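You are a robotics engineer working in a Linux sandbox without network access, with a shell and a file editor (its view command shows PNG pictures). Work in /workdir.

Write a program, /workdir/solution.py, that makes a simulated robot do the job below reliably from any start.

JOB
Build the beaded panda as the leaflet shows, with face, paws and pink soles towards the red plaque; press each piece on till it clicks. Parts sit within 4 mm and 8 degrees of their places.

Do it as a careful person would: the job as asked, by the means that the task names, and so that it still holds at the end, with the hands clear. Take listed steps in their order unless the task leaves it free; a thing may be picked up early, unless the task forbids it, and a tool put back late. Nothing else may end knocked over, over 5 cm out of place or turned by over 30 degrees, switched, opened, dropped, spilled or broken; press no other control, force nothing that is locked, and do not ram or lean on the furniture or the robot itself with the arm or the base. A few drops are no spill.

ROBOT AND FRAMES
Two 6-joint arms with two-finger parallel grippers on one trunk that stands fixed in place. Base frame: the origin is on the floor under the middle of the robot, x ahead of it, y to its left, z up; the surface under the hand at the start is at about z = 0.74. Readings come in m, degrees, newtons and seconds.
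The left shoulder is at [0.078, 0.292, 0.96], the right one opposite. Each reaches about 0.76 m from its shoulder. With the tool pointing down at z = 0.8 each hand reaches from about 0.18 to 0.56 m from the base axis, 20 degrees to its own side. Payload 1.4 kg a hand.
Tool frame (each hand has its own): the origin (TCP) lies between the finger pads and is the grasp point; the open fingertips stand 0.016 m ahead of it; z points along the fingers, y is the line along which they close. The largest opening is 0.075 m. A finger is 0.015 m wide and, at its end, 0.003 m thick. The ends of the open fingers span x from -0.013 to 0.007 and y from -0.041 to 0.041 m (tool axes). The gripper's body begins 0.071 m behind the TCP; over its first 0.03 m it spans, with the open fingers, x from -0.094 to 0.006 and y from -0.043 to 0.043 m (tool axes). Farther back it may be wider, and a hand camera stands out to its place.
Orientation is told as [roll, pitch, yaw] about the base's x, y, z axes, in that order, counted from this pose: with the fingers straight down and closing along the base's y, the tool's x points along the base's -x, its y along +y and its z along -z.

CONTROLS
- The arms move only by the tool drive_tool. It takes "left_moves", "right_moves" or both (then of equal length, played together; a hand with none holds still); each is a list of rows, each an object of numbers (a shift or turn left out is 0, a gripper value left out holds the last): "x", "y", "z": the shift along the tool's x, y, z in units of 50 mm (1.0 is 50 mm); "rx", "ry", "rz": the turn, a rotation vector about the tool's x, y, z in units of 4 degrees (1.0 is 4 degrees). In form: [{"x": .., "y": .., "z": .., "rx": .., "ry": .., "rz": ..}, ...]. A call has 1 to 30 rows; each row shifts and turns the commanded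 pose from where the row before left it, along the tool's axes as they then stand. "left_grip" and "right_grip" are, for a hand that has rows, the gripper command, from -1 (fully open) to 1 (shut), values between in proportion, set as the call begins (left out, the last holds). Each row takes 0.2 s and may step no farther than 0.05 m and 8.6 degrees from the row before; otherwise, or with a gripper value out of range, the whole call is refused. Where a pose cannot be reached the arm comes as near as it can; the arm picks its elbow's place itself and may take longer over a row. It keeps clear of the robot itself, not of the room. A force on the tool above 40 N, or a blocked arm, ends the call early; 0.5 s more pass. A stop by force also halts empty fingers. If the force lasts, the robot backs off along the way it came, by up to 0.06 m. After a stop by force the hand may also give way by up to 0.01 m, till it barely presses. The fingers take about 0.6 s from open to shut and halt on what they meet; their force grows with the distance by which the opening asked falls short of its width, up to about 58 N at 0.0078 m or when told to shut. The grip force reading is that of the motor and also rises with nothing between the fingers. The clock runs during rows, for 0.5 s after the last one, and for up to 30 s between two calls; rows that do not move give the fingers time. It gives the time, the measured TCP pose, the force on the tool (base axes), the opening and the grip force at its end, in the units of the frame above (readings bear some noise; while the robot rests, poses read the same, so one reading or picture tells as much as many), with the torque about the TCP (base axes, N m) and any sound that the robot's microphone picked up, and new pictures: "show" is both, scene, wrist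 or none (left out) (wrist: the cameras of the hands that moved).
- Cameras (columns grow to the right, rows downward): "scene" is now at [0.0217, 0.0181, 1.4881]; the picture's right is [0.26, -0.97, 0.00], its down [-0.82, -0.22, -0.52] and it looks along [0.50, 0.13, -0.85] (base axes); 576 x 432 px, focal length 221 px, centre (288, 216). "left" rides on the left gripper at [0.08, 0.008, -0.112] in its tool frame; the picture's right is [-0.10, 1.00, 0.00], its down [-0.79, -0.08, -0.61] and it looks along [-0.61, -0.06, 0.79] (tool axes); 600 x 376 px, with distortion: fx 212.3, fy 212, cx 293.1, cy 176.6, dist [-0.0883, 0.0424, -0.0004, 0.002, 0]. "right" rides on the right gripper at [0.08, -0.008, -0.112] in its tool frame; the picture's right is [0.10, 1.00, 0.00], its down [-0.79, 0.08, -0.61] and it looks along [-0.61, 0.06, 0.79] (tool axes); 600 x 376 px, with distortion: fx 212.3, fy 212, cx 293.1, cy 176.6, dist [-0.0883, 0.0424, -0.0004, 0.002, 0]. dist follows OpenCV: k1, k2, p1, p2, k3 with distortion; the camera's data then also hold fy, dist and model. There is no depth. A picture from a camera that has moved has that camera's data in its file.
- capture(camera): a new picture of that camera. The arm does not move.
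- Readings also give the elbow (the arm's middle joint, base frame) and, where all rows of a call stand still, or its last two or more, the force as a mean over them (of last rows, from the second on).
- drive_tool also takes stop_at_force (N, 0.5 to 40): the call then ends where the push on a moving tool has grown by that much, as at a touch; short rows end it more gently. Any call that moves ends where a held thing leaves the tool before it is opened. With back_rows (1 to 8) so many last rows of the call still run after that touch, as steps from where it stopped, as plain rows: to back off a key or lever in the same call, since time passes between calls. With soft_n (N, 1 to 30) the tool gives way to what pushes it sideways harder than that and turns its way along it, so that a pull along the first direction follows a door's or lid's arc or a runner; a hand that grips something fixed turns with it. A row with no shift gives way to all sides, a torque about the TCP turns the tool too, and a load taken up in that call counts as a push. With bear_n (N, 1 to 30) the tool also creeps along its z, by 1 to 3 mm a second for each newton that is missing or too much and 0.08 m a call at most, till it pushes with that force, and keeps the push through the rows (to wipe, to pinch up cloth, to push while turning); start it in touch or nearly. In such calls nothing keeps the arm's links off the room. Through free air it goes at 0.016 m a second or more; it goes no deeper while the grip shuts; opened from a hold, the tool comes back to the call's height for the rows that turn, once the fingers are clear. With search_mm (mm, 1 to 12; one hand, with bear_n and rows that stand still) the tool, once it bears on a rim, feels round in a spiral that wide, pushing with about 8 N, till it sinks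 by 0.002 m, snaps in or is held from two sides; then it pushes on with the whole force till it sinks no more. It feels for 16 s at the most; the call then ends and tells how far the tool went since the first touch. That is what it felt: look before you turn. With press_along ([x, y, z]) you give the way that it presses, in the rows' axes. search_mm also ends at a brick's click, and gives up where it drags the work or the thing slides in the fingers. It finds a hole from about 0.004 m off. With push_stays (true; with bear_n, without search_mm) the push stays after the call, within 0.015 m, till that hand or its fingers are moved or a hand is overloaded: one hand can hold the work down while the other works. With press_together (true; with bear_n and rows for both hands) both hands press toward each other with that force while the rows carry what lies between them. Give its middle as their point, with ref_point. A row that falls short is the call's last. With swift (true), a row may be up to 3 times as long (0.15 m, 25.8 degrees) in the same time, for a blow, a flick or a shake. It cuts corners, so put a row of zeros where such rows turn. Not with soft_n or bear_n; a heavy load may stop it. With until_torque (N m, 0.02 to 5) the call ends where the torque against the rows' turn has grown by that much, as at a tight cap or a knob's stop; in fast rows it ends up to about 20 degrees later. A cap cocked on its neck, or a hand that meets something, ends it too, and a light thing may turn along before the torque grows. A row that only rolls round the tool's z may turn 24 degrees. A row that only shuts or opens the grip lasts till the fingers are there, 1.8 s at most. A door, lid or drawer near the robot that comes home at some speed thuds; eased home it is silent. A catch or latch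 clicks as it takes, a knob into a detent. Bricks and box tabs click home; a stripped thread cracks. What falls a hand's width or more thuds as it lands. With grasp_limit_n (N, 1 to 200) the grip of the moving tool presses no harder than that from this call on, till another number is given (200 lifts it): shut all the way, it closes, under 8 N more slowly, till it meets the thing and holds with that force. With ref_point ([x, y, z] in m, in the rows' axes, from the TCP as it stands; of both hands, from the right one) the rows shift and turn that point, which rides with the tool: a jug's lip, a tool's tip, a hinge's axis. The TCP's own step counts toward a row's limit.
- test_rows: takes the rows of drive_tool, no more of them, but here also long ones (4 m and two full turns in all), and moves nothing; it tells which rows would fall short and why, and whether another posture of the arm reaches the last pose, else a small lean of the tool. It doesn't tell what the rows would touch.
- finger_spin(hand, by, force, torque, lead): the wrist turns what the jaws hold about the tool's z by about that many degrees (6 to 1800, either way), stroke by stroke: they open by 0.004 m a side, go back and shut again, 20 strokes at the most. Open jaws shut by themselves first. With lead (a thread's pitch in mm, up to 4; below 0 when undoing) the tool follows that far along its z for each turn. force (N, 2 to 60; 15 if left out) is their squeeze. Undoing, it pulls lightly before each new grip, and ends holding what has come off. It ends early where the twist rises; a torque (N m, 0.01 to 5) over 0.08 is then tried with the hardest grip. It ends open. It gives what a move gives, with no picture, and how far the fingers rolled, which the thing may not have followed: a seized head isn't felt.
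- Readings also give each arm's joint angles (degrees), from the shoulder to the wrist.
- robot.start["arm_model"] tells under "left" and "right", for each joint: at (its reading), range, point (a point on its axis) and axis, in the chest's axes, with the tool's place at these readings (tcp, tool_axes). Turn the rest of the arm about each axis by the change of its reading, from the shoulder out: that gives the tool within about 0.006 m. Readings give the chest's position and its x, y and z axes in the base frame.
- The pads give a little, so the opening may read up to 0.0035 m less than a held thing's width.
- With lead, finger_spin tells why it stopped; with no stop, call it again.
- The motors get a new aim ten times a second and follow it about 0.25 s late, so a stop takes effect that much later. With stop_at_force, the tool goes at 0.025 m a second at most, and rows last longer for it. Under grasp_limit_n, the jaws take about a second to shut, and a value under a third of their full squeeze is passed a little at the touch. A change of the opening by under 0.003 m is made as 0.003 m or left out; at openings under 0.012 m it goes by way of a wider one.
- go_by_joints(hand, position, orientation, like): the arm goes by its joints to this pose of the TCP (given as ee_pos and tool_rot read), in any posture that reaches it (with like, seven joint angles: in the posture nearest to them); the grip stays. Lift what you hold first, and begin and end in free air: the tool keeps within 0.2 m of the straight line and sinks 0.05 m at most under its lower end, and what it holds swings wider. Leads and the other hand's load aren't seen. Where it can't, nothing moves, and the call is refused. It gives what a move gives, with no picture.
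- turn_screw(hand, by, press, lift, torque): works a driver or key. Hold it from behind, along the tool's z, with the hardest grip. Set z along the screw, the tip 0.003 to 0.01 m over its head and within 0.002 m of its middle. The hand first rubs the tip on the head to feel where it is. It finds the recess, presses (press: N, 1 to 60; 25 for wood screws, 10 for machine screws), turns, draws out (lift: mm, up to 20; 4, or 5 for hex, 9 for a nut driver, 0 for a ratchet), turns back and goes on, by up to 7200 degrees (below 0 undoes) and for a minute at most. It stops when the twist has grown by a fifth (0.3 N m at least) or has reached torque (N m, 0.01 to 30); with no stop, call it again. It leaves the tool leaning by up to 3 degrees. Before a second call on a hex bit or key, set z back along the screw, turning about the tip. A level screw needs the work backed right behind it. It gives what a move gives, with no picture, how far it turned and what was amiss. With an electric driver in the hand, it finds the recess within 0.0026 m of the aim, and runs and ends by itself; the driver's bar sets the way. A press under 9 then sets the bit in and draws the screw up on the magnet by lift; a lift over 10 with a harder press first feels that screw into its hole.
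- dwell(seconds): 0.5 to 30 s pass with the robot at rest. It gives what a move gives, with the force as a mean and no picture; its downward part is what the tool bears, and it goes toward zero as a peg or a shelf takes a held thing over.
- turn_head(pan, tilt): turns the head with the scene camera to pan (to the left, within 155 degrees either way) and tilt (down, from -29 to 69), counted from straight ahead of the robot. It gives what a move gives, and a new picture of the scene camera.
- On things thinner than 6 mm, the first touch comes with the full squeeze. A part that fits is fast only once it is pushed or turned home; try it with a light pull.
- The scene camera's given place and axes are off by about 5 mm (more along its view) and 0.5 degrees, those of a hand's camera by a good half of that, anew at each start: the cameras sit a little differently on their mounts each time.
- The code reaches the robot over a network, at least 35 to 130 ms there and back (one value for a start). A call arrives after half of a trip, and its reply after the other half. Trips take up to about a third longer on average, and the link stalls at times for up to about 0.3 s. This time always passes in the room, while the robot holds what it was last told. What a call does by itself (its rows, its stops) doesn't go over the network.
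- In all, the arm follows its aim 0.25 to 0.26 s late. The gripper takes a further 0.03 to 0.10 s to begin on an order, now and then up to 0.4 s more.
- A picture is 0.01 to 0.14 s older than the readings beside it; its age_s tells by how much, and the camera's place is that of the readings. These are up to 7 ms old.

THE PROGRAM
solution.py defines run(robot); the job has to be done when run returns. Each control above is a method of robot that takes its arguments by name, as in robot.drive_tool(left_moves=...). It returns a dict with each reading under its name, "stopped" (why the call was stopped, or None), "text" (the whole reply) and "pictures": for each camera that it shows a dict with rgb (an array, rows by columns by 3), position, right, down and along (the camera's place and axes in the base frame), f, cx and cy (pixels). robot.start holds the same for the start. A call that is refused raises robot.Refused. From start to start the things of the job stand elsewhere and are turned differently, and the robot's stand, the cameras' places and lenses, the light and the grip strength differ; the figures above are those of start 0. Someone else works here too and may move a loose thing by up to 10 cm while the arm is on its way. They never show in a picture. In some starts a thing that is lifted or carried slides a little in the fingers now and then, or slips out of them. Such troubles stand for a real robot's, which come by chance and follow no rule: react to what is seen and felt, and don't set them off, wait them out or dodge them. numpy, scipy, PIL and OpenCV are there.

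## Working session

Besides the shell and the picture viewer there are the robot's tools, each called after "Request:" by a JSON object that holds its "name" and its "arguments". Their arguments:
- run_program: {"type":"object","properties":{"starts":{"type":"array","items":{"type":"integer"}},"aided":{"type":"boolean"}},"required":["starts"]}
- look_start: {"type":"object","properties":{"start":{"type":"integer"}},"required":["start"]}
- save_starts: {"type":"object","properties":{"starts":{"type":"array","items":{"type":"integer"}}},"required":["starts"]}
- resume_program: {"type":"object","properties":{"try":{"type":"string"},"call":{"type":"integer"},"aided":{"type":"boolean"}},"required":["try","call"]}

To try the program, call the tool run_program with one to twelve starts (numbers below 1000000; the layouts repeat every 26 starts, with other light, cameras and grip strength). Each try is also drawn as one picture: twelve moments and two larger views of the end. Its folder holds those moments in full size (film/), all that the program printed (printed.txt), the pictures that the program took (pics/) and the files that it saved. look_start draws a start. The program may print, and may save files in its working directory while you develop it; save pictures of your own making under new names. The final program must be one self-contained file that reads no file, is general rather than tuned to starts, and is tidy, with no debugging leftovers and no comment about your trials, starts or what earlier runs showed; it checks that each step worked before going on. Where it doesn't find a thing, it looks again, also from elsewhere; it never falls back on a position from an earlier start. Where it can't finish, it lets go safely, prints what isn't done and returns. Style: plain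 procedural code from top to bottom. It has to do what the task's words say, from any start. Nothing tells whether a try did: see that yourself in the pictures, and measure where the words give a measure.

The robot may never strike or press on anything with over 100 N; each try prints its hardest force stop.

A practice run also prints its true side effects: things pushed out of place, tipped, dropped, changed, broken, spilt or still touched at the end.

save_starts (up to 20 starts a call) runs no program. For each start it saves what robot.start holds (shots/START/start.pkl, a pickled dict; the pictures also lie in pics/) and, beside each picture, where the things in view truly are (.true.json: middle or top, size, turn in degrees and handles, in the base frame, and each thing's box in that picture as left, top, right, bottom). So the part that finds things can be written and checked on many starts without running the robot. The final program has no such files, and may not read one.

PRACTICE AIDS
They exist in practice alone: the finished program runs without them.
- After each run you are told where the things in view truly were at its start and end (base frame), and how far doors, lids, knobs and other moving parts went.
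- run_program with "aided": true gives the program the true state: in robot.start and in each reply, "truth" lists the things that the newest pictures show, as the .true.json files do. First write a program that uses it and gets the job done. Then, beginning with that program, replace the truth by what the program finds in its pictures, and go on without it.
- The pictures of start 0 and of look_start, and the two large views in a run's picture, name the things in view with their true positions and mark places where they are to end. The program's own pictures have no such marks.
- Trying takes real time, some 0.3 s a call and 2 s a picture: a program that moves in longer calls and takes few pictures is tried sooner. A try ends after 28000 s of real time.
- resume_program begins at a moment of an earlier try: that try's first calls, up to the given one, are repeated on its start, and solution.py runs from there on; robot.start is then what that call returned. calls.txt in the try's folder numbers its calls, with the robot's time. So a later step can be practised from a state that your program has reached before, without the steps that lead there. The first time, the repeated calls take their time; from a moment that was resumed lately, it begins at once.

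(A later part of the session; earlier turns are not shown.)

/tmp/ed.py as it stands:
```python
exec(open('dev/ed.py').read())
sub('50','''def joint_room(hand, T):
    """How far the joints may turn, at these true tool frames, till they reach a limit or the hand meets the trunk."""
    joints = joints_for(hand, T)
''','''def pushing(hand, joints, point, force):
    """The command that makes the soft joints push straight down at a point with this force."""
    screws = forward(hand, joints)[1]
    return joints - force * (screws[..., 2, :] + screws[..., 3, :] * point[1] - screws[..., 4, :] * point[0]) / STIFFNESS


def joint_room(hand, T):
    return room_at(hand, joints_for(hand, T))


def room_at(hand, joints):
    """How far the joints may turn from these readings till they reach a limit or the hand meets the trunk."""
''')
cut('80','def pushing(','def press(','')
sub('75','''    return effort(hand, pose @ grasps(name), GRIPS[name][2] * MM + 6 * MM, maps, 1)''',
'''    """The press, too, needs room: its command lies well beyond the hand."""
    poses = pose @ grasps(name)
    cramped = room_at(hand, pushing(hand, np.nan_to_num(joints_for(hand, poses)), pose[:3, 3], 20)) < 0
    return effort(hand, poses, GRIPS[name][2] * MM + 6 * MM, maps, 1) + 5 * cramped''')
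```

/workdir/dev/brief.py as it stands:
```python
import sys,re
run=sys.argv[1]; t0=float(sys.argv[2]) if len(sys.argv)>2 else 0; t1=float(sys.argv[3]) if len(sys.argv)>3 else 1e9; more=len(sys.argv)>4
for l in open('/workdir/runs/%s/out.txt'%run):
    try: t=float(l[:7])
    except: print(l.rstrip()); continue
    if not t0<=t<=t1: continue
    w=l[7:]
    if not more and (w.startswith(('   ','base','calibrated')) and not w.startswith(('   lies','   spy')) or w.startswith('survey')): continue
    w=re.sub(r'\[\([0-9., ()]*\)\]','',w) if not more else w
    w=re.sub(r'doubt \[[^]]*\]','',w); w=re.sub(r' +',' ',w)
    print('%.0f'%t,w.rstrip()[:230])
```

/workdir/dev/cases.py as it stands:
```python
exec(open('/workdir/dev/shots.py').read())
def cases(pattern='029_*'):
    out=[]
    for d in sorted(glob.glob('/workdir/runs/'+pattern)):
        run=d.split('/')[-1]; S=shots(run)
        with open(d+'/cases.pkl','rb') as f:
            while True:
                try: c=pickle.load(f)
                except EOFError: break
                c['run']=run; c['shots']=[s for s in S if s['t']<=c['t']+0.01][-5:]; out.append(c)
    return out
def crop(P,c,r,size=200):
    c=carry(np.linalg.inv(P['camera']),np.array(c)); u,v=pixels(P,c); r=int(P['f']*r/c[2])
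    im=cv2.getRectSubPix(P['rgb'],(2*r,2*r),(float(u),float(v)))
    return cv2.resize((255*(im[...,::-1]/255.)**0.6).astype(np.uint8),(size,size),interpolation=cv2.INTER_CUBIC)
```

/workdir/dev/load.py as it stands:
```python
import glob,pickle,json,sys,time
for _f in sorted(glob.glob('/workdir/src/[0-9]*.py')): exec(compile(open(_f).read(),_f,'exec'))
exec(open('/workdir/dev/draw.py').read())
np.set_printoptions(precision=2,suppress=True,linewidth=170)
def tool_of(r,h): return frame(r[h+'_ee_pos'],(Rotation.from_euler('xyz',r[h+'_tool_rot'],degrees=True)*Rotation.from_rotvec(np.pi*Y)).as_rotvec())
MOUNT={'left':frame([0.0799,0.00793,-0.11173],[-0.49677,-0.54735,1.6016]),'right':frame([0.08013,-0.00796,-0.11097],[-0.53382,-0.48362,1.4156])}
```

```bash
cd /workdir; cat dev/aid.py; cat dev/ed.py; OMP_NUM_THREADS=1 python /tmp/t8.py 2>&1 | tail -3; grep -n "no clear way" runs/033_*/out.txt | head -20
```

```text
import pickle,time,traceback
np.set_printoptions(precision=1,suppress=True,linewidth=190)
OUT=open('out.txt','w')
def log(*a):
    _print('%6.1f'%WORLD['reply']['clock'],*a,file=OUT); OUT.flush()
_print=print
def print(*a):
    _print(*a); log('PRINT',*a)
NAME={'panda body':'body','panda shoulder yoke':'yoke','panda head':'head','panda ear':'ear','panda foot':'foot','panda tail':'tail','bamboo stalk':'stalk','bamboo sprig':'sprig','panda plinth':'plinth'}
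OFF={'yoke':(0,8.5),'head':(0,2.3),'sprig':(-6.5,0)}
def true_pose(t): return frame([*t['centre'][:2],t['foot_top_z'][0]],t['yaw']*DEG*Z)@frame(np.r_[OFF.get(NAME[t['name']],(0,0)),0]*MM)
def truth_near(name,T):
    c=[t for t in WORLD['reply'].get('truth',[]) if NAME.get(t['name'])==part_of(name)]
    if not c: return ''
    t=min(c,key=lambda t:apart(true_pose(t),T)); P=true_pose(t); sym=SYMMETRY.get(name,1)
    return 'TRUE-est %s yaw %.1f tilt %s'%((P[:3,3]-T[:3,3])*1e3,((yaw_of(P)-yaw_of(T))/DEG+sym/2)%sym-sym/2,t['tilt'])
def show(T): return '%s yaw %.1f'%(T[:3,3]*1e3,yaw_of(T)/DEG)
def wrapped(name,after=None,before=None):
    f=globals()[name]
    def g(*a,**k):
        if before: before(*a,**k)
        r=f(*a,**k)
        if after: after(r,*a,**k)
        return r
    globals()[name]=g
def _sent(r,hand,rows,**k):
    ex=[l for l in r['text'].split('\n') if not any(l.startswith(k) for k in ('left_','right_','chest','head','left joints','right joints','clock','pictures','stops so far'))]
    if ex: log('   send',hand,len(rows),ex,'F',r[hand+'_ft_force'],'w',r[hand+'_grip_width'])
wrapped('send',_sent)
def _pic(): return max([int(f[:3]) for f in __import__('os').listdir('pics')],default=0) if __import__('os').path.isdir('pics') else 0
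wrapped('survey',lambda r:log('survey base',show(WORLD['base_seen']),' '.join('%s%s(%d,%d)%.2f'%(t['name'],'!'*t['known']+'k'*t['kept']+'?'*t['misses'],*t['pose'][:2,3]*1e3,max(t['scores'].values())) for t in WORLD['things'])))
wrapped('calibrate',lambda r,h:log('calibrated',h,ARMS[h]['errors'][:6]/DEG,ARMS[h]['errors'][6:12]*1e3,ARMS[h]['errors'][12:]/DEG))
wrapped('locate_part',lambda tr,h,t:log('located',h,t['name'],show(tr['pose']),'doubt',doubt_of(tr)/np.repeat([MM,DEG],3),[(round(float(v['match']),2),round(v['strain'])) for v in tr['views']],truth_near(t['name'],tr['pose'])))
wrapped('locate_base',lambda r,h,*a:log('base',h,show(r[0]['pose']),len(r[1]),[(round(float(v['match']),2),round(v['strain'])) for v in r[0]['views']],truth_near('plinth',r[0]['pose'])))
def tilt_of(T): return '%.0f'%(np.arccos(np.clip(T[2,2],-1,1))/DEG)
wrapped('plan_for',lambda p,t,n,*a:log('plan',n,'NONE') if p is None else log('plan',n,p['hand'],'%.1f'%p['cost'],p['place'],'grasp',stance_of(part_frame(dict(t,name=n))@p['grasp'])[3:]/DEG,show(p['target']),'tilt',tilt_of(part_frame(dict(t,name=n))),'->',tilt_of(p['target'])))
def near_centre(T,name):
    c=[t for t in WORLD['reply'].get('truth',[]) if t['name'] in NAME and NAME[t['name']]!='plinth']; m=carry(T,middle_of(part_of(name)))
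    if not c: return ''
    t=min(c,key=lambda t:np.linalg.norm(np.array(t['centre'])-m)); return 'TRUE %s off %s tilt %s yaw %s'%(NAME[t['name']],(np.array(t['centre'])-m)*1e3,t['tilt'],t['yaw'])
wrapped('locate_fallen',lambda tr,h,t:log('FALLEN',h,t['name'],show(tr['pose']),'tilt',tilt_of(tr['pose']),[(round(float(v['match']),2),round(v['strain'])) for v in tr['views']],near_centre(tr['pose'],t['name'])))
wrapped('how_it_lies',lambda r,p,n,c,o:log('   lies',n,'%.1f'%r[0],r[1] is not None and tilt_of(r[1])))
wrapped('spy',lambda r,p,n,pl:log('   spy',n,r,' '.join('%s%s(%d,%d,%d)%.2f'%(t['name'],'!'*t['known'],*t['pose'][:3,3]*1e3,max(t['scores'].values())) for t in WORLD['things'] if t['kept'])))
wrapped('search',before=lambda n,pl:log('SEARCH',n,WORLD['searches'],[(t['centre'],t['tilt']) for t in WORLD['reply'].get('truth',[]) if NAME.get(t['name'])==n]))
wrapped('update',lambda T,tr,pic,what:log('   update',what,show(T),'vs track',(T[:3,3]-tr['pose'][:3,3])*1e3,'match %.2f n %d strain %.0f'%(tr['views'][-1]['match'],tr['views'][-1]['points'],tr['views'][-1]['strain']),truth_near(what,T)))
def _load(v,h,pic,sz):
    H=ARMS[h]['held']; d=between(H['frame'],v['frame']); R=(mount(h)@H['frame'])[:3,:3]
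    log('   load',H['name'],'w %.1f'%(pic['opening']*1e3),'shift(tool)',R@d[:3]*1e3,'turn(tool)',R@d[3:]/DEG,'match %.2f n %d'%(v['match'],v['points']),truth_near(H['name'],pic['camera']@v['frame']))
wrapped('fit_load',_load)
wrapped('sink',lambda r,h,T,z,*a:log('   sink to %.1f'%(z*1e3),r,'off',(tool_now(h)[:3,3]-T[:3,3])*1e3,'F',WORLD['reply'][h+'_ft_force']))
_press=press
def press(hand,point):
    T0=tool_now(hand); d=drive
    def dd(*a,**k):
        d(*a,**k); log('      press moved',(tool_now(hand)[:3,3]-T0[:3,3])*1e3,between(T0,tool_now(hand))[3:]/DEG,'part z %.1f'%(((tool_now(hand)@mount(hand)@ARMS[hand]['held']['frame'])[2,3]-point[2])*1e3 if ARMS[hand]['held'] else 0),'F',WORLD['reply'][hand+'_ft_force'],WORLD['clicked'])
    globals()['drive']=dd
    try: return _press(hand,point)
    finally: globals()['drive']=d
wrapped('put_down',lambda r,h,p:log('put down',show(p),tilt_of(p)))
wrapped('press_on',lambda r,h,tr,p:log('PRESSED ON',show(p)))
wrapped('plan_shift',lambda p,*a:p and log('shift',p['hand'],stance_of(p['grasp'])[3:]/DEG,show(p['way'][-1])))
wrapped('same_beads',lambda r,*a:r or log('   beads differ'))
SHOTS=open('shots.pkl','wb')
def _shot(P,h):
    pickle.dump(dict({k:v for k,v in P.items() if k not in ('rgb','hidden','maps')},hand=h,t=WORLD['reply']['clock'],png=cv2.imencode('.png',P['rgb'][...,::-1])[1],truth=WORLD['reply'].get('truth'),
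        arm=dict(ARMS[h],held=ARMS[h]['held'] and dict(ARMS[h]['held'],picture=None)),base=WORLD['base']),SHOTS); SHOTS.flush()
wrapped('snapshot',_shot)
_run=run
def run(robot):
    try:
        _run(robot); verdict(robot)
    except Exception:
        log(traceback.format_exc()); raise
def verdict(robot):
    tr=robot.capture(camera='scene').get('truth')
    if not tr: return
    B=[true_pose(t) for t in tr if t['name']=='panda plinth']
    if not B: return log('RESULT no plinth')
    out=[];ok=True
    for name,places in STEPS:
        for p in places:
            c=[(between(B[0]@frame(np.array(p)*MM),true_pose(t)),t) for t in tr if NAME.get(t['name'])==name]
            if not c: out.append(name+' unseen'); continue
            d,t=min(c,key=lambda e:np.linalg.norm(e[0][:3])); sym=SYMMETRY.get(name,1) if name!='stalk' else 1; yaw=(d[5]/DEG+sym/2)%sym-sym/2
            good=np.linalg.norm(d[:3])<3.5*MM and abs(yaw)<8; ok&=good
            out.append('%s%s %.1f/%.0f'%('' if good else 'BAD ',name,np.linalg.norm(d[:3])*1e3,yaw))
    log('RESULT','ok' if ok else 'FAIL',' '.join(out))
def sub(f,old,new,cnt=1):
    f='/workdir/src/'+[g for g in __import__('os').listdir('/workdir/src') if g.startswith(f)][0] if f[0].isdigit() else f
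    s=open(f).read(); assert old in s,(f,old); open(f,'w').write(s.replace(old,new) if cnt==0 else s.replace(old,new,cnt))
def cut(f,a,b,new):
    f='/workdir/src/'+[g for g in __import__('os').listdir('/workdir/src') if g.startswith(f)][0] if f[0].isdigit() else f
    s=open(f).read(); i=s.index(a); j=s.index(b,i) if b else len(s); open(f,'w').write(s[:i]+new+s[j:])
runs/033_start50/out.txt:230:1256.1 PRINT no clear way for the left hand
runs/033_start58/out.txt:181: 934.0 PRINT no clear way for the left hand
runs/033_start58/out.txt:185: 972.8 PRINT no clear way for the left hand
```

```bash
cd /workdir; cat dev/cases.py | head -20; python dev/brief.py 033_start50 1150 1300 | cut -c1-220; OMP_NUM_THREADS=1 python /tmp/t8.py 033_start50:1256 2>&1 | tail -30
```

```text
exec(open('/workdir/dev/shots.py').read())
def cases(pattern='029_*'):
    out=[]
    for d in sorted(glob.glob('/workdir/runs/'+pattern)):
        run=d.split('/')[-1]; S=shots(run)
        with open(d+'/cases.pkl','rb') as f:
            while True:
                try: c=pickle.load(f)
                except EOFError: break
                c['run']=run; c['shots']=[s for s in S if s['t']<=c['t']+0.01][-5:]; out.append(c)
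    return out
def crop(P,c,r,size=200):
    c=carry(np.linalg.inv(P['camera']),np.array(c)); u,v=pixels(P,c); r=int(P['f']*r/c[2])
    im=cv2.getRectSubPix(P['rgb'],(2*r,2*r),(float(u),float(v)))
    return cv2.resize((255*(im[...,::-1]/255.)**0.6).astype(np.uint8),(size,size),interpolation=cv2.INTER_CUBIC)
1188 PRESSED ON [ 5. 2. 133.7] yaw 0.0
1199 plan stalk left 0.7 (50, -13, 22) grasp [ 6. 30.] [ 50. -13. 22.] yaw 0.0 tilt 0 -> 0
1233 located left stalk [429.8 -99.1 741. ] yaw 24.5 TRUE-est [-7.8 -1.9 5. ] yaw 0.5 tilt 0
1233 plan stalk left 0.7 (50, -13, 22) grasp [ 9.5 30. ] [ 50. -13. 22.] yaw 0.0 tilt 0 -> 0
1256 PRINT no clear way for the left hand
033_start50:1256 left hover 34 room 26.493901906855562 kept [0 4 4 4 4 4 4 4 4 4 4 4] 
 escape [4 4 4 4 4 4 4 4 4 4 4 4 4 4 4 4] [ 16.  12.   6.  -8. -57. -57. -57. -57. -57. -57. -57. -57. -57. -57. -57. -57.]
 from [426.64 -96.75 904.94   9.49  29.92] to [583.33  68.4  905.2  -48.14  30.03] routes 0 [-24.84  50.29 -39.51 -43.91  -9.56 -19.  ]
```

```bash
cd /workdir; grep -n "RANDOM" src/*.py | head; grep -n "no clear way" runs/03[0-3]_*/out.txt | head -30; sed -n 1,111p src/10_geometry.py
```

```text
src/10_geometry.py:14:RANDOM = np.random.default_rng(0)
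src/20_shapes.py:91:        chosen = faces[RANDOM.choice(len(faces), int(4 * hull.area / spacing ** 2), p=area / area.sum())]
src/20_shapes.py:92:        found += [piece, np.einsum("nk,nka->na", RANDOM.dirichlet([0.5] * 3, len(chosen)), chosen)]
src/70_locate.py:8:    sight = unit(np.c_[RANDOM.uniform(-0.45, 0.45, count), RANDOM.uniform(-0.55, -0.05, count), np.ones(count)])
src/70_locate.py:9:    ahead = carry(mount(hand), sight * distance * RANDOM.uniform(1, 1.9, (count, 1)))
src/70_locate.py:10:    poses = pose_of(np.c_[np.zeros((count, 3)), bearing + RANDOM.uniform(-2.1, 2.1, count), RANDOM.uniform(0, 45 * DEG, count)])
src/70_locate.py:21:    marks = marks[RANDOM.choice(len(marks), 14)]
src/72_toppled.py:114:    tilted, erect = Rotation.from_quat(RANDOM.normal(size=(6000, 4))), turns_of(name, 5)[:, None] * Z
src/72_toppled.py:121:            tilted = Rotation.from_rotvec(RANDOM.normal(0, 6 * DEG, (500, 3))) * Rotation.from_rotvec(turns[len(erect) + np.argmax(scores[len(erect):])])
src/75_plan.py:86:    return 60.0 * (hand == thing["shunned"]) + RANDOM.uniform(0, np.clip(3 * (WORLD["troubles"] - 1), 0, 12), shape)
runs/030_start44/out.txt:177: 922.1 PRINT no clear way for the left hand
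runs/030_start44/out.txt:208:1086.8 PRINT no clear way for the left hand
runs/030_start48/out.txt:220:1325.9 PRINT no clear way for the right hand
runs/031_start5/out.txt:170:1109.4 PRINT no clear way for the right hand
runs/032_start12/out.txt:132: 967.2 PRINT no clear way for the left hand
runs/032_start14/out.txt:188:1287.4 PRINT no clear way for the left hand
runs/032_start15/out.txt:67: 487.7 PRINT no clear way for the left hand
runs/032_start15/out.txt:160:1271.8 PRINT no clear way for the left hand
runs/032_start15/out.txt:174:1376.9 PRINT no clear way for the left hand
runs/032_start15/out.txt:188:1481.5 PRINT no clear way for the left hand
runs/032_start15/out.txt:202:1574.5 PRINT no clear way for the left hand
runs/032_start17/out.txt:113: 718.1 PRINT no clear way for the left hand
runs/032_start21/out.txt:153:1200.3 PRINT no clear way for the left hand
runs/033_start50/out.txt:230:1256.1 PRINT no clear way for the left hand
runs/033_start58/out.txt:181: 934.0 PRINT no clear way for the left hand
runs/033_start58/out.txt:185: 972.8 PRINT no clear way for the left hand
from itertools import islice

import cv2
import numpy as np
from scipy import ndimage
from scipy.spatial import ConvexHull
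from scipy.spatial.transform import Rotation

MM = 0.001
DEG = np.pi / 180
TABLE = 0.74
PLINTH_TOP = 22 * MM
X, Y, Z = np.eye(3)
RANDOM = np.random.default_rng(0)


# ---------------------------------------------------------------- frames

def frame(shift=(0, 0, 0), turn=(0, 0, 0)):
    """4 x 4 frames from shifts and rotation vectors."""
    shift, turn = np.broadcast_arrays(np.asarray(shift, float), np.asarray(turn, float))
    T = np.zeros(shift.shape[:-1] + (4, 4))
    T[..., :3, :3] = Rotation.from_rotvec(turn.reshape(-1, 3).copy()).as_matrix().reshape(shift.shape + (3,))
    T[..., :3, 3] = shift
    T[..., 3, 3] = 1
    return T


def nudge(step):
    return frame(step[:3], step[3:])


def between(A, B):
    """The shift and turn, in A's axes, that lead from frame A to frame B."""
    T = np.linalg.inv(A) @ B
    return np.r_[T[:3, 3], Rotation.from_matrix(T[:3, :3]).as_rotvec()]


def carry(T, points):
    return points @ np.swapaxes(T[..., :3, :3], -1, -2) + (T[..., None, :3, 3] if T.ndim > 2 else T[:3, 3])


def adjoint(T):
    R = T[:3, :3]
    return np.block([[R, np.cross(T[:3, 3], R.T).T], [np.zeros((3, 3)), R]])


def standing(x, y, yaw=0.0):
    """The frame of a thing that stands upright on the table."""
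    x, y, yaw = np.broadcast_arrays(x, y, yaw)
    return frame(np.stack([x, y, np.full(x.shape, TABLE)], -1), yaw[..., None] * Z)


def yaw_of(T):
    return np.arctan2(T[..., 1, 0], T[..., 0, 0])


def upright(T):
    """The nearest frame that stands upright on the table, on the plinth or higher up."""
    level = T[2, 3] - TABLE
    level = level if level > 2 * PLINTH_TOP else PLINTH_TOP * (level > 0.6 * PLINTH_TOP)
    return frame(level * Z) @ standing(T[0, 3], T[1, 3], yaw_of(T))


def wrap(angle):
    return (angle + np.pi) % (2 * np.pi) - np.pi


def combos(*ranges):
    return np.stack(np.meshgrid(*ranges, indexing="ij"), -1).reshape(-1, len(ranges))


def unit(v):
    return v / np.maximum(np.linalg.norm(v, axis=-1, keepdims=True), 1e-12)


# ---------------------------------------------------------------- the arms

HANDS = ("left", "right")
SHOULDER = {"left": np.array([0.06, 0.3, 0.96]), "right": np.array([0.06, -0.3, 0.96])}
LINKS = [((0, 0, 0), Z), ((0.02, 0, 0), Y), ((0, 0, 0.264), Y), ((0.245, 0, 0.06), Y), ((0, 0, -0.074), X), ((0, 0, 0), Z)]
FLANGE = frame((-0.044, 0, -0.1663), np.pi * Y)
LOWEST = np.array([-140, -88, -66, -178, -88, -118]) * DEG
HIGHEST = np.array([140, 118, 85, -2, 88, 118]) * DEG
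STIFFNESS = np.array([80, 80, 80, 10, 10, 10.0])


def forward(hand, joints):
    """The tool's frames at these joint angles, and each joint's screw axis."""
    T, screws = frame(SHOULDER[hand]), []
    for (offset, axis), angle in zip(LINKS, np.moveaxis(joints, -1, 0)):
        T = T @ frame(offset, np.multiply.outer(angle, axis))
        way = T[..., :3, :3] @ axis
        screws.append(np.concatenate([np.cross(T[..., :3, 3], way), way], -1))
    return T @ FLANGE, np.stack(screws, -1)


def backward(hand, T):
    """Joint angles for tool frames; not a number where they are out of reach."""
    W = T @ np.linalg.inv(FLANGE)
    x, y, z = np.moveaxis(W[..., :3, 3] - SHOULDER[hand], -1, 0)
    swing = np.arctan2(y, x)
    A = frame(turn=-swing[..., None] * Z) @ W
    pitch = np.arctan2(A[..., 0, 2], A[..., 2, 2])
    out, up = np.hypot(x, y) - 0.02 + 0.074 * np.sin(pitch), z + 0.074 * np.cos(pitch)
    upper, fore, span = 0.264, np.hypot(0.245, 0.06), np.hypot(out, up)
    with np.errstate(invalid="ignore"):
        lift = np.arctan2(out, up) - np.arccos((upper ** 2 + span ** 2 - fore ** 2) / (2 * upper * span))
        elbow = np.arcsin((upper ** 2 + fore ** 2 - span ** 2) / (2 * upper * fore)) + np.arctan2(0.06, 0.245)
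    return np.stack([swing, lift, elbow, pitch - lift - elbow, np.arcsin(np.clip(-A[..., 1, 2], -1, 1)),
                     np.arctan2(A[..., 1, 0], A[..., 1, 1])], -1)
```

```bash
cd /workdir; python dev/brief.py 032_start15 1150 1750 | cut -c1-200; tail -1 runs/032_start15/out.txt; grep -n "test_rows" runs/032_start15/calls.txt | tail -5 | cut -c1-300; awk '$0 ~ /127[01]\./' runs/032_start15/calls.txt | cut -c1-250 | head -20
```

```text
1172 PRINT the plinth has been moved
1213 put down [333. 127. 740.] yaw -60.0 0
1221 plan standing stalk left 3.3 (50, -13, 22) grasp [-30. 20.] [ 50. -13. 22.] yaw -30.0 tilt 0 -> 0
1254 located left standing stalk [334.5 134.7 740.1] yaw -60.0 TRUE-est [ 3.5 4.3 -0.1] yaw -0.0 tilt 0
1254 plan standing stalk left 1.9 (50, -13, 22) grasp [-30. 20.] [ 50. -13. 22.] yaw -30.0 tilt 0 -> 0
1272 PRINT no clear way for the left hand
1310 put down [481. 75. 740.] yaw -135.0 0
1318 plan standing stalk left 3.9 (50, -13, 22) grasp [-15. 20.] [ 50. -13. 22.] yaw -120.0 tilt 0 -> 0
1357 located left standing stalk [479.5 76.7 740.6] yaw -135.0 TRUE-est [ 3.5 5.3 -0.6] yaw -0.0 tilt 0
1357 plan standing stalk left 2.7 (50, -13, 22) grasp [-75. 20.] [ 50. -13. 22.] yaw -60.0 tilt 0 -> 0
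1377 PRINT no clear way for the left hand
1418 put down [327. 39. 740.] yaw -60.0 0
1427 plan standing stalk left 2.0 (50, -13, 22) grasp [-75. 20.] [ 50. -13. 22.] yaw 15.0 tilt 0 -> 0
1461 located left standing stalk [326. 36.6 741.8] yaw -60.0 TRUE-est [ 4. 5.4 -1.8] yaw -0.0 tilt 0
1461 plan standing stalk left 2.0 (50, -13, 22) grasp [-105. 20.] [ 50. -13. 22.] yaw 30.0 tilt 0 -> 0
1482 PRINT no clear way for the left hand
1525 put down [337. -37. 740.] yaw -90.0 0
1534 plan standing stalk left 2.4 (50, -13, 22) grasp [-45. 20.] [ 50. -13. 22.] yaw -45.0 tilt 0 -> 0
1555 located left standing stalk [338.1 -35.6 742.5] yaw -90.0 TRUE-est [ 0.9 5.6 -2.5] yaw -0.0 tilt 0
1555 plan standing stalk left 2.4 (50, -13, 22) grasp [-45. 20.] [ 50. -13. 22.] yaw -45.0 tilt 0 -> 0
1574 PRINT no clear way for the left hand
1616 put down [333. 127. 740.] yaw -105.0 0
1624 PRINT Not done: stalk, sprig, body, foot, tail, yoke, head, ear
1624 RESULT ('stalk', [(50, -13, 22)]) ['sprig']
1623.8 RESULT ('stalk', [(50, -13, 22)]) ['sprig']
869:869 1550.8 s test_rows
872:872 1555.7 s test_rows
889:889 1574.7 s test_rows
894:894 1592.5 s test_rows
911:911 1615.6 s test_rows
708 1271.0 s drive_tool
709 1271.8 s drive_tool
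```

```bash
cd /workdir; sed -n 705,714p runs/032_start15/calls.txt; sed -n 150,162p runs/032_start15/out.txt | cut -c1-330;  OMP_NUM_THREADS=1 python /tmp/t8.py 032_start15:1272 032_start15:1377 2>&1 | tail -30; cat dev/e7.py
```

```text
705 1266.8 s drive_tool
706 1268.4 s drive_tool
707 1269.2 s drive_tool
708 1271.0 s drive_tool
709 1271.8 s drive_tool
710 1272.0 s test_rows
711 1278.6 s drive_tool
712 1281.0 s drive_tool
713 1281.1 s capture
714 1283.8 s test_rows
1212.9 put down [333. 127. 740.] yaw -60.0 0
1221.0 plan standing stalk left 3.3 (50, -13, 22) grasp [-30.  20.] [ 50. -13.  22.] yaw -30.0 tilt 0 -> 0
1231.7 base left [541.9 196.3 739.8] yaw -44.2 2 [(0.89, 5), (0.9, 4)] TRUE-est [2.1 5.7 0.2] yaw 1.2 tilt 0
1254.0 located left standing stalk [334.5 134.7 740.1] yaw -60.0 doubt [0.8 0.8 1.1 0.3 0.3 0.8] [(1.0, 1), (0.97, 0), (0.94, 1), (1.0, 1)] TRUE-est [ 3.5  4.3 -0.1] yaw -0.0 tilt 0
1254.0 plan standing stalk left 1.9 (50, -13, 22) grasp [-30.  20.] [ 50. -13.  22.] yaw -30.0 tilt 0 -> 0
1257.9    update stalk [334.4 134.  740. ] yaw -60.1 vs track [-0.  -0.5 -0.1] match 1.00 n 69 strain 1 TRUE-est [ 3.6  5.  -0. ] yaw 35.1 tilt 0
1260.9    sink to 16.0 True off [ 0.1 -0.4 16. ] F [0.0, 0.0, 0.1]
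1262.5    update stalk [334.8 134.5 740.1] yaw -60.0 vs track [ 0.3 -0.1 -0.1] match 1.00 n 81 strain 0 TRUE-est [ 3.2  4.5 -0.1] yaw 35.0 tilt 0
1264.5    sink to 0.0 True off [-0.6 -0.3 -1. ] F [1.6, -1.0, 0.6]
1271.8    load stalk w 10.6 shift(tool) [-0.5 -0.1  0.1] turn(tool) [-0.  -0.1  0. ] match 1.00 n 58 TRUE-est [ 4.2  4.  -0.6] yaw 35.1 tilt 1
1271.8 PRINT no clear way for the left hand
1281.0 survey base [539.4 199.  740. ] yaw -42.0 head(368,317)0.89 body(657,285)0.91 yoke(504,-130)0.73 sprig(409,-177)0.74 tail(578,48)0.79 ear(403,70)0.70 ear(406,22)0.67 foot(362,214)0.62 foot(609,385)0.58 holder!k(553,-97)0.61 sprig(285,590)0.34 sprig(299,618)0.28 tail(696,172)0.26 standing stalk(303,625)0.64 lying stalk(299
1300.7    sink to 8.0 True off [ 0.3 -0.1 10.3] F [0.0, 0.2, -0.2]
032_start15:1272 left hover 38 room 20.0984650924765 kept [0 0 4 4 4 4 4 4 4 4 4 4] 
 escape [0 4 4 4 4 4 4 4 4 4 4 4 4 4 4 4] [44. 44. 44. 45. 46. 44. 42. 39. 37. 35. 32. 30. 28. 26. 23. 21.]
 from [330.83 136.87 899.21 -30.12  19.44] to [566.41 154.3  905.73 -44.21  20.01] routes 47 [-15.39  53.1  -45.9  -28.21  -8.8  -28.44]
032_start15:1377 left hover 38 room 19.704629174315524 kept [0 0 4 4 4 4 4 4 4 4 4 4] 
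 escape [0 4 4 4 4 4 4 4 4 4 4 4 4 4 4 4] [ 35.  33.  30.  28.  26.  23.  21.  18.  16.  13.   9.   6.   1. -57. -57. -57.]
 from [477.58  79.73 896.9  -75.3   19.51] to [565.76 154.39 904.77 -44.25  19.84] routes 39 [-15.31  53.41 -46.3  -27.76  -9.1  -28.48]

import os
START=int(os.getcwd().split('start')[-1])
_S=dict(STEPS)
KIND={0:(['stalk','sprig'],['stalk','stalk','sprig!']),1:(['body','foot','tail'],['foot','foot!','tail']),2:(['body','yoke','head','ear'],['yoke!','ear','ear!']),3:(['stalk','sprig'],['stalk','stalk!','sprig']),
      4:(['body','foot','tail'],['body!','foot','tail!']),5:(['body','yoke','head','ear'],['head!','ear','ear'])}[START%6]
ORDER=[(n,_S[n]) for n in KIND[0]]+[s for s in STEPS if s[0] not in KIND[0]]; DROPS=list(KIND[1]); RNG=np.random.default_rng(START)
LIMIT=1700
_begin=begin
def begin(robot):
    _begin(robot); WORLD['steps']=ORDER
_drive=drive
def drive(hand,path,step=25*MM,opening=None):
    H=ARMS[hand]['held']
    D=H and [d for d in DROPS if d.strip('!')==H['name']]
    if D and step==16*MM and WORLD.get('pressing') and len(path)>3:
        DROPS.remove(D[0]); end='!' in D[0]; k=len(path) if end else max(int(len(path)*RNG.uniform(0.15,0.9)),1)
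        twist=np.r_[0,0,0,RNG.uniform(-20,10),RNG.uniform(-20,20),0]*DEG*(not end)
        J=np.clip(path[k-1]+twist,LOWEST+3*DEG,HIGHEST-3*DEG); T=true_tool(hand,J)
        if clearance(T[None],bulk_of(hand,opening_now(hand)),WORLD['maps'])[0]<3: J=path[k-1]
        _drive(hand,path[:k]+[J],step)
        _drive(hand,[path[min(k,len(path)-1)]],step,min(opening_now(hand)+12*MM,OPEN)); _drive(hand,[],opening=0)
        WORLD['robot'].dwell(seconds=2)
        tr=WORLD['robot'].capture(camera='scene')['truth']+WORLD['robot'].capture(camera=hand)['truth']
        log('DROPPED',H['name'],'at',tool_now(hand)[:3,3]*1e3,'base',show(WORLD['base']),{(tuple(t['centre']),t['tilt']) for t in tr if NAME.get(t['name'])==H['name']})
        jump(hand,joints_now(hand)); raise Trouble('the held thing left the tool')
    return _drive(hand,path,step,opening)
_fasten=fasten
def fasten(*a):
    WORLD['pressing']=True
    try: _fasten(*a)
    finally: WORLD['pressing']=False
_next=next_move
def next_move():
    if WORLD['reply']['clock']>LIMIT or WORLD['steps'][0][0] not in KIND[0]: WORLD['moves']=99; return log('TIME')
    _next()
def verdict(robot): log('RESULT',WORLD['steps'][0],DROPS)
```

```bash
cd /workdir; cat src/60_scene.py
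```

```text
# ---------------------------------------------------------------- what is on the table
# WORLD["things"] lists the loose parts, each with its name, frame and score; WORLD["base"] is the plinth's frame.

RIVALS = {"body": "head", "head": "body", "foot": "ear", "ear": "foot"}
# The stalk comes in a holder; once it has fallen it stands by itself, or lies flat or with one end propped up.
LYING = {kind + " stalk": frame((5.3 + 62 * abs(np.sin(slant * DEG))) * MM * Z, (90 + slant) * DEG * X) @ frame(-62 * MM * Z)
         for kind, slant in (("lying", 0), ("rising", -12), ("drooping", 12))}
STALKS = {"stalk": frame(6 * MM * Z), "standing stalk": frame(), **LYING}
SYMMETRY = {"plinth": 360, "foot": 360, "yoke": 360, "head": 360, "sprig": 120, "stalk": 90, **dict.fromkeys(LYING, 360)}
SPOTS_OF_TABLE = np.stack(np.meshgrid(*[CORNER[k] + (np.arange(GRID[k]) + 0.5) * CELL for k in (0, 1)], [TABLE], indexing="ij"), -1)[:, :, 0]
WORK_AREA = (SPOTS_OF_TABLE[..., 0] > 0.16) & (SPOTS_OF_TABLE[..., 0] < 0.76) & (np.abs(SPOTS_OF_TABLE[..., 1]) < 0.64)


def part_of(name):
    return name.split()[-1]


def part_frame(thing):
    return thing["pose"] @ STALKS.get(thing["name"], frame())


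def loose_shape(name):
    if name == "stalk":
        return SHAPES["holder"] + [drum(0, 0, 5.3, 30, 124, "green")]
    return moved(STALKS.get(name, frame()), SHAPES[part_of(name)])


def turns_of(name, step):
    return np.arange(0, SYMMETRY.get(name, 1), step / 3 if name in LYING else step) * DEG


def kinds_like(name):
    """This kind of part, and what is easily taken for it and has still to be built in."""
    if name in LYING:
        return list(LYING)
    return [kind for kind in (name, RIVALS.get(name)) if kind in dict(WORLD["steps"])] or [name]


def wide_view(picture):
    """A picture of the whole table, enlarged, with colour maps that go by the contrast to the table nearby."""
    rgb = cv2.resize(picture["rgb"], None, fx=2, fy=2, interpolation=cv2.INTER_CUBIC)
    clipped = rgb[..., 0] > 245
    tint = np.dstack(against_table({"table": table_tint(picture["rgb"])}, rgb.astype(np.float32))).astype(np.float32)
    tint[clipped, 0] = 0
    smooth = cv2.GaussianBlur(tint, (0, 0), 1.5)
    coarse = plain = (np.abs(smooth[..., 0]) < 0.07) & (smooth[..., 1] > 0.6) & (smooth[..., 2] > -0.9)
    for _ in range(3):
        weight = cv2.erode(plain.astype(np.float32), disc(3))[..., None] + np.float32(1e-5)
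        sums = cv2.GaussianBlur(np.dstack([smooth * weight, weight])[::4, ::4], (0, 0), 8)
        ground = cv2.resize(sums[..., :3] / sums[..., 3:], rgb.shape[1::-1])
        plain = coarse & np.all(np.abs(smooth - ground) < [0.045, 0.15, 0.3], -1)
    red, yellow, light = np.moveaxis(tint - ground, -1, 0)
    green, pink = ramp(red, -0.06, -0.25), ramp(red, 0.1, 0.25) * ramp(yellow, -0.5, -0.8)
    black = ramp(light, -0.3, -0.9) * (1 - green)
    wood = np.maximum(ramp(red, 0.015, 0.07), clipped * ramp(yellow, -0.07, -0.18)) * ramp(yellow, -0.75, -0.55) * (1 - black)
    maps = {"green": green, "pink": pink, "black": black, "soled": np.maximum(black, pink), "wood": wood,
            "white": ramp(yellow, -0.35, -0.75) * ramp(light, -0.75, -0.45) * (1 - pink), "brass": ramp(yellow, -0.1, 0.25),
            "table": coarse & np.all(np.abs(smooth - ground) < [0.07, 0.25, 0.45], -1) & ~(clipped & (wood > 0.9))}
    return dict(picture, rgb=rgb, f=2 * picture["f"], fy=2 * picture.get("fy", picture["f"]), cx=2 * picture["cx"] + 0.5,
                cy=2 * picture["cy"] + 0.5, slack=0, hidden=cv2.resize(picture["hidden"].astype(np.uint8), rgb.shape[1::-1]) > 0,
                maps={colour: like.astype(np.float32) for colour, like in maps.items()})


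def from_above(picture, image, height=0.0, outside=0.0):
    """An image as seen from above, on the grid, as if it lay at this height over the table."""
    ahead = carry(np.linalg.inv(picture["camera"]), SPOTS_OF_TABLE + height * Z)
    uv = np.where(ahead[..., 2:] > 0.5 * np.linalg.norm(ahead, axis=-1, keepdims=True), pixels(picture, ahead), -9).astype(np.float32)
    return cv2.remap(image.astype(np.float32), uv[..., 0], uv[..., 1], cv2.INTER_LINEAR, borderValue=outside)


def blobs(picture, colour, radius, height, table, count):
    """Where round patches of this colour and about this radius lie on the table, the likeliest first."""
    like = from_above(picture, picture["maps"][colour] * ~picture["hidden"], height)
    size = radius / CELL
    response = cv2.GaussianBlur(like, (0, 0), 0.6 * size) - cv2.GaussianBlur(like, (0, 0), 1.2 * size)
    around = cv2.GaussianBlur(table, (0, 0), 0.8 * size + 8)
    peaks = (response == ndimage.maximum_filter(response, int(size) * 2 + 1)) & (response > 0.07) & (around > 0.25) & WORK_AREA
    return SPOTS_OF_TABLE[peaks][np.argsort(-(response * np.minimum(around, 0.5))[peaks])[:count]]


def mask_of(picture, shape, margin):
    seen = moved(np.linalg.inv(picture["camera"]), shape)
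    return cv2.dilate(stencil(picture["hidden"].shape, [pixels(picture, piece) for piece, _ in seen]), disc(margin)) > 0


def refined(picture, shape, name, spot, reach):
    spots = SPOTS.get(name, PLAIN)
    pose = match([picture], shape, spots, standing(*spot[:2]), reach, turns_of(name, 15))[1]
    return match([picture], shape, spots, pose, 6 * MM, np.arange(-9, 10, 3) * DEG if name in SYMMETRY else [0])


def find_base(picture, table):
    """The score and frame of the plinth, with what is built on it so far."""
    spots = list(blobs(picture, "wood", 65 * MM, 20 * MM, table, 3)) + [WORLD[key][:3, 3] for key in ("base",) if key in WORLD]
    found = [refined(picture, WORLD["built"], "plinth", spot, 60 * MM) for spot in spots]
    found = [(score, pose) for score, pose in found if pose[0, 3] < 0.71]
    return max(found, key=lambda pair: pair[0] - 2 * max(pair[1][0, 3] - 0.64, 0), default=(0, None))


def new_thing(name, pose, scores, **notes):
    """A thing is known once a hand has seen it closely, and kept if it is to stay listed when the scene camera misses it."""
    return dict({"name": name, "pose": pose, "seen": pose, "scores": scores, "misses": 0, "known": False, "kept": False,
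                 "shunned": None}, **notes)


def over_plinth(point, margin=0):
    return np.all(np.abs(carry(np.linalg.inv(WORLD["base"]), point)[:2]) < np.array([70, 60]) * MM + margin)


def find_stalk(picture, table):
    """A fallen stalk. From one side it may look the same standing and lying, on the plinth or beside it, so the best place of each is given."""
    spots, things = blobs(picture, "green", 6 * MM, 5 * MM, table, 6), []
    for name in ("standing stalk", "lying stalk"):
        beside = [refined(picture, loose_shape(name), name, spot, 60 * MM) for spot in spots]
        on = [match([picture], loose_shape(name), PLAIN, raised(WORLD["base"], PLINTH_TOP), 70 * MM, turns_of(name, 15))]
        for fits in (beside, [fit for fit in on if over_plinth(fit[1][:3, 3])]):
            things += [new_thing(name, pose, {name: score}) for score, pose in sorted(fits, key=lambda fit: -fit[0])[:1] if score > 0.3]
    return things


def find_parts(picture, table):
    """The loose parts in a picture; where two would take the same place, the better match wins."""
    found = []
    for colour, radius, height, names in (("wood", 27, 25, ["stalk"]), ("black", 25, 10, ["yoke"]), ("white", 27, 25, ["body", "head"]),
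                                          ("green", 14, 8, ["sprig"]), ("soled", 11, 9, ["foot", "ear"]), ("white", 10, 9, ["tail"])):
        for spot in blobs(picture, colour, radius * MM, height * MM, table, 2 * len(names) + (5 if radius < 12 else 1)):
            fits = {name: refined(picture, loose_shape(name), name, spot, 14 * MM) for name in names}
            name = max(fits, key=lambda name: fits[name][0])
            mask = mask_of(picture, moved(fits[name][1], loose_shape(name)), 0)
            ring = (cv2.dilate(mask.astype(np.uint8), disc(9)) > cv2.dilate(mask.astype(np.uint8), disc(4))) & ~picture["hidden"]
            alone = ramp(picture["maps"]["table"][ring].sum() / (ring.sum() + 1), 0.2, 0.8)
            scores = {name: score * alone for name, (score, _) in fits.items()}
            found.append((scores[name] * mask.sum() ** 0.15, mask, new_thing(name, fits[name][1], scores)))
    things, taken = [], picture["hidden"].copy()
    for _, mask, thing in sorted(found, key=lambda entry: -entry[0]):
        if thing["scores"][thing["name"]] > 0.25 and taken[mask].mean() < 0.5:
            things.append(thing)
            taken |= mask
    return things


def stalk_is_missing():
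    placed = any(thing["name"] in STALKS and thing["known"] and thing["kept"] for thing in WORLD["things"])
    return "stalk" in WORLD["fallen"] & dict(WORLD["steps"]).keys() and not placed


def apart(A, B):
    return np.linalg.norm(A[:2, 3] - B[:2, 3])


def same_place(old, thing):
    twins = old["name"] in STALKS and (abs(old["seen"][2, 3] - thing["seen"][2, 3]) > 10 * MM or (old["name"] in LYING) != (thing["name"] in LYING))
    return apart(old["seen"], thing["seen"]) < (25 if old["kept"] else 7) * MM and (old["known"] or not twins)


def shape_of(thing):
    return moved(thing["pose"], loose_shape(thing["name"]))


def clutter(picture, table):
    """A cautious height for whatever else stands on the table: the broader it looks, the taller it may be."""
    shapes = [shape_of(dict(thing, pose=thing["seen"])) for thing in WORLD["things"]
              if thing["known"] or thing["kept"] or max(thing["scores"].values()) > 0.45]
    explained = from_above(picture, mask_of(picture, sum(shapes, moved(WORLD["base_seen"], WORLD["built"])), 7)) > 0.3
    other = (table < 0.5) & ~explained & (np.cumsum(table > 0.5, 0) > 10) & (np.abs(SPOTS_OF_TABLE[..., 1]) < 0.62)
    other = cv2.morphologyEx(cv2.morphologyEx(other.astype(np.uint8), cv2.MORPH_OPEN, disc(2)), cv2.MORPH_CLOSE, disc(3))
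    return TABLE + np.minimum(22 * MM + 2 * CELL * ndimage.distance_transform_edt(other), 0.28) * other


def chart(without=None, base=True):
    """Height maps of everything on the table, but for one loose thing or the plinth."""
    shapes = [shape_of(thing) for thing in WORLD["things"] if thing is not without] + [moved(WORLD["base"], WORLD["built"])] * base
    return relief(cloud(sum(shapes, []), 2.5 * MM), WORLD["clutter"])


def update_maps():
    """Hands travel above the height of the loose parts, since these may be moved at any time."""
    WORLD["maps"] = chart()
    WORLD["airways"] = np.maximum(WORLD["maps"] + 6 * MM, TABLE + 48 * MM)


def survey():
    """Finds the plinth and the loose parts in a picture of the table; a closer look at a thing holds while it stays put."""
    picture = WORLD["robot"].capture(camera="scene")["pictures"]["scene"]
    picture = wide_view(dict(picture, camera=camera_of(picture), hidden=np.zeros(picture["rgb"].shape[:2], bool)))
    table = from_above(picture, picture["maps"]["table"])
    score, seen = find_base(picture, table)
    if score < 0.3:
        raise Trouble("the plinth is not in sight")
    before = WORLD["base_seen"]
    if before is None or apart(before, seen) > 7 * MM or abs(np.sin(yaw_of(before) - yaw_of(seen))) > np.sin(7 * DEG):
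        WORLD.update(base=seen, base_seen=seen, base_known=False)
    picture["hidden"] = mask_of(picture, moved(seen, WORLD["built"]), 2)
    things, olds = find_parts(picture, table) + (find_stalk(picture, table) if stalk_is_missing() else []), WORLD["things"]
    for thing in things:
        thing.update(next((old for old in olds if (old["known"] or old["kept"] or old["misses"]) and same_place(old, thing)), {}))
    things += [old for old in olds if (old["kept"] or picture["hidden"][mask_of(picture, shape_of(old), 0)].mean() > 0.25)
               and all(apart(old["seen"], thing["seen"]) > 25 * MM for thing in things)]
    tabletop = (table > 0.5) | (from_above(picture, picture["hidden"]) > 0.5)
    WORLD.update(things=things, tabletop=cv2.morphologyEx(tabletop.astype(np.uint8), cv2.MORPH_CLOSE, disc(25)) > 0)
    WORLD["clutter"] = clutter(picture, table)
    update_maps()


def merit(thing, name):
    """How likely a thing is this part."""
    if thing["known"]:
        return 2.0 * (part_of(thing["name"]) == name) - 0.6 * thing["misses"]
    score = max((score for kind, score in thing["scores"].items() if part_of(kind) == name), default=0)
    return score + 0.5 * (score - thing["scores"].get(kinds_like(name)[-1], score)) - 0.3 * thing["misses"]
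```

```bash
cd /workdir; cat dev/world.py; cat dev/shots.py; grep -n "survey" runs/032_start15/out.txt | sed -n 14,24p | cut -c1-600; ls runs/032_start15/pics | grep scene | tail -30 | tr '\n' ' '; grep -n capture runs/032_start15/calls.txt | tail -12
```

```text
exec(open('/workdir/dev/load.py').read())
LAY=pickle.load(open('/workdir/dev/layouts.pkl','rb'))
NAME={'panda body':'body','panda shoulder yoke':'yoke','panda head':'head','panda ear':'ear','panda foot':'foot','panda tail':'tail','bamboo stalk':'stalk','bamboo sprig':'sprig','panda plinth':'plinth'}
OFF={'yoke':(0,8.5),'head':(0,2.3),'sprig':(-6.5,0)}
def true_pose(t): return standing(*t['centre'][:2],t['yaw']*DEG)@frame(np.r_[OFF.get(NAME[t['name']],(0,0)),0]*MM)
def set_layout(L):
    for h in HANDS: ARMS[h]=dict(first_errors(h),mount=MOUNT[h],held=None,failures=0)
    things=[new_thing(NAME[t['name']],true_pose(t),{NAME[t['name']]:1},known=True) for t in LAY[L] if t['name'] in NAME]
    base=[t for t in things if t['name']=='plinth']
    WORLD.clear(); WORLD.update(hand='left',steps=STEPS,fallen=set(),troubles=0,things=[t for t in things if t['name']!='plinth'],base=base[0]['pose'],built=list(PLINTH),clutter=np.full(GRID,TABLE),tabletop=(SPOTS_OF_TABLE[...,0]>0.2)&(SPOTS_OF_TABLE[...,0]<0.62))
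    for t in LAY[L]:
        if 'leaflet' in t['name']:
            p=carry(np.linalg.inv(standing(*t['centre'][:2],t['yaw']*DEG)),SPOTS_OF_TABLE)
            o=(np.abs(p[...,0])<0.215)&(p[...,1]>-0.1)
            WORLD['clutter']=TABLE+np.minimum(22*MM+2*CELL*ndimage.distance_transform_edt(o),0.28)*o
exec(open('/workdir/dev/load.py').read())
NAME={'panda body':'body','panda shoulder yoke':'yoke','panda head':'head','panda ear':'ear','panda foot':'foot','panda tail':'tail','bamboo stalk':'stalk','bamboo sprig':'sprig','panda plinth':'plinth'}
def shots(run):
    out=[]
    with open('/workdir/runs/%s/shots.pkl'%run,'rb') as f:
        while True:
            try: out.append(pickle.load(f))
            except EOFError: break
    return out
def pic(S,t=None):
    s=S if t is None else min(S,key=lambda s:abs(s['t']-t))
    P=dict(s,rgb=cv2.imdecode(s['png'],1)[...,::-1].copy(),maps={})
    ARMS[s['hand']]=s['arm']
    P['hidden']=covered(P,moved(np.linalg.inv(mount(s['hand'])),gripper(s['opening'])))
    return P
def overlay(P,shapes,box=None,k=3):
    im=cv2.resize(P['rgb'],None,fx=k,fy=k,interpolation=cv2.INTER_CUBIC)
    for shape,col in shapes:
        pts=outline(P,shape,[])[0]
        for u,v in pixels(P,pts): cv2.circle(im,(int((u+.5)*k),int((v+.5)*k)),1,col,-1)
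    if box: im=im[box[1]*k:box[3]*k,box[0]*k:box[2]*k]
    return im
def scenes(run):
    return sorted(glob.glob('/workdir/runs/%s/pics/*scene.png'%run),key=lambda f:int(f.split('/')[-1].split('_')[0]))
def scene(f):
    j=json.load(open(f[:-4]+'.json')); P=dict(j,rgb=cv2.imread(f)[...,::-1].copy())
    return P
def built_upto(n):
    b=list(PLINTH)
    for name,p in [(n_,p) for n_,ps in STEPS for p in ps][:n]: b=b+moved(frame(np.array(p)*MM),SHAPES[name])
    return b
88: 668.8 survey base [525.2 173.4 740. ] yaw -57.0 head(368,317)0.89 body(657,285)0.90 yoke(504,-130)0.73 sprig(409,-177)0.74 tail(578,48)0.79 ear(403,70)0.70 ear(407,22)0.69 foot(362,215)0.63 foot(609,385)0.58 holder!k(553,-97)0.61 sprig(652,136)0.37 standing stalk(572,124)0.51 lying stalk(617,134)0.70
91: 694.0 survey base [525.2 173.4 740. ] yaw -57.0 head(368,317)0.89 body(657,285)0.90 yoke(504,-130)0.73 sprig(409,-177)0.74 tail(578,48)0.79 ear(403,70)0.70 ear(407,22)0.69 foot(362,215)0.64 foot(609,385)0.59 holder!k(553,-97)0.61 sprig(652,136)0.37 standing stalk(572,124)0.51 lying stalk?(617,134)0.70
95: 725.4 survey base [525.2 173.4 740. ] yaw -57.0 head(368,317)0.89 body(657,285)0.90 yoke(504,-130)0.73 sprig(409,-177)0.75 tail(578,48)0.79 ear(403,70)0.70 ear(407,22)0.69 foot(362,215)0.63 foot(609,385)0.58 holder!k(553,-97)0.61 sprig(644,148)0.37 standing stalk(567,130)0.64 lying stalk(619,141)0.62
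99: 754.3 survey base [525.2 173.4 740. ] yaw -57.0 head(368,317)0.89 body(657,285)0.91 yoke(504,-130)0.73 sprig(409,-177)0.74 tail(578,48)0.79 ear(403,70)0.70 ear(407,22)0.69 foot(362,215)0.64 foot(609,385)0.58 holder!k(553,-97)0.61 sprig(630,154)0.36 standing stalk(579,139)0.35 lying stalk(605,144)0.49
102: 779.3 survey base [522.2 144.8 740. ] yaw -36.0 head(368,317)0.89 body(657,285)0.90 yoke(506,-131)0.73 sprig(409,-177)0.75 tail(578,48)0.78 ear(403,70)0.70 ear(407,22)0.69 foot(362,215)0.64 foot(609,385)0.58 holder!k(553,-97)0.61 sprig(658,125)0.31 sprig(626,118)0.29 standing stalk(578,109)0.66 lying stalk(620,118)0.66 sprig(630,154)0.36 standing stalk(579,139)0.35 lying stalk?(605,144)0.49
104: 802.0 survey base [542.  147.3 740. ] yaw -51.0 head(368,317)0.89 body(657,285)0.90 yoke(504,-130)0.72 sprig(409,-177)0.74 tail(578,48)0.79 ear(403,70)0.70 ear(407,22)0.70 foot(362,215)0.63 foot(609,385)0.58 holder!k(553,-97)0.61 standing stalk(589,105)0.72 lying stalk(633,112)0.67 sprig(630,154)0.36 standing stalk(579,139)0.35 lying stalk?(605,144)0.49
106: 827.4 survey base [542.  147.3 740. ] yaw -51.0 head(368,317)0.89 body(657,285)0.90 yoke(506,-131)0.73 sprig(409,-177)0.74 tail(578,48)0.79 ear(407,22)0.70 ear(403,70)0.70 foot(362,215)0.64 foot(609,385)0.59 holder!k(553,-97)0.61 standing stalk(587,104)0.67 lying stalk(640,113)0.67 sprig(630,154)0.36 standing stalk(579,139)0.35 lying stalk?(605,144)0.49
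109: 851.4 survey base [542.  147.3 740. ] yaw -51.0 head(368,317)0.89 body(657,285)0.90 yoke(504,-130)0.72 sprig(409,-177)0.75 tail(578,48)0.79 ear(403,70)0.70 ear(407,21)0.70 foot(362,215)0.63 foot(608,385)0.58 holder!k(553,-97)0.61 sprig(634,108)0.29 standing stalk(590,100)0.60 lying stalk(645,108)0.75 sprig(630,154)0.36 standing stalk(579,139)0.35 lying stalk?(605,144)0.49
112: 904.1 survey base [542.  147.3 740. ] yaw -51.0 head(368,317)0.89 body(657,285)0.90 yoke(504,-130)0.73 sprig(409,-177)0.74 tail(578,48)0.79 ear(403,70)0.70 ear(407,22)0.68 foot(362,215)0.64 foot(609,385)0.58 holder!k(553,-97)0.61 sprig(634,108)0.30 tail(695,172)0.25 standing stalk(589,100)0.61 lying stalk(635,108)0.74 sprig(630,154)0.36 standing stalk(579,139)0.35 lying stalk?(605,144)0.49
114: 904.1 survey base [542.  147.3 740. ] yaw -51.0 head(368,317)0.89 body(657,285)0.90 yoke(504,-130)0.73 sprig(409,-177)0.74 tail(578,48)0.79 ear(403,70)0.70 ear(407,22)0.69 foot(362,215)0.64 foot(609,385)0.58 holder!k(553,-97)0.61 sprig(634,108)0.29 standing stalk(590,100)0.60 lying stalk(645,108)0.75 sprig(630,154)0.36 standing stalk(579,139)0.35 lying stalk?(605,144)0.49
117: 933.4 survey base [542.  147.3 740. ] yaw -51.0 head(368,317)0.89 body(657,285)0.90 yoke(504,-130)0.73 sprig(409,-177)0.75 tail(578,48)0.79 ear(403,70)0.70 ear(407,22)0.69 foot(362,215)0.63 foot(609,385)0.58 holder!k(553,-97)0.61 sprig(659,107)0.33 standing stalk(580,98)0.45 lying stalk(637,106)0.58 sprig(630,154)0.36 standing stalk(579,139)0.35 lying stalk?(605,144)0.49
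551_scene.json 551_scene.png 552_scene.json 552_scene.png 562_scene.json 562_scene.png 572_scene.json 572_scene.png 582_scene.json 582_scene.png 592_scene.json 592_scene.png 602_scene.json 602_scene.png 611_scene.json 611_scene.png 637_scene.json 637_scene.png 638_scene.json 638_scene.png 691_scene.json 691_scene.png 758_scene.json 758_scene.png 825_scene.json 825_scene.png 887_scene.json 887_scene.png 941_scene.json 941_scene.png 529:529 961.8 s capture
539:539 988.1 s capture
549:549 1008.2 s capture
559:559 1032.8 s capture
568:568 1056.1 s capture
594:594 1098.5 s capture
595:595 1101.4 s capture
647:647 1182.5 s capture
713:713 1281.1 s capture
779:779 1390.4 s capture
840:840 1493.9 s capture
893:893 1589.5 s capture
```

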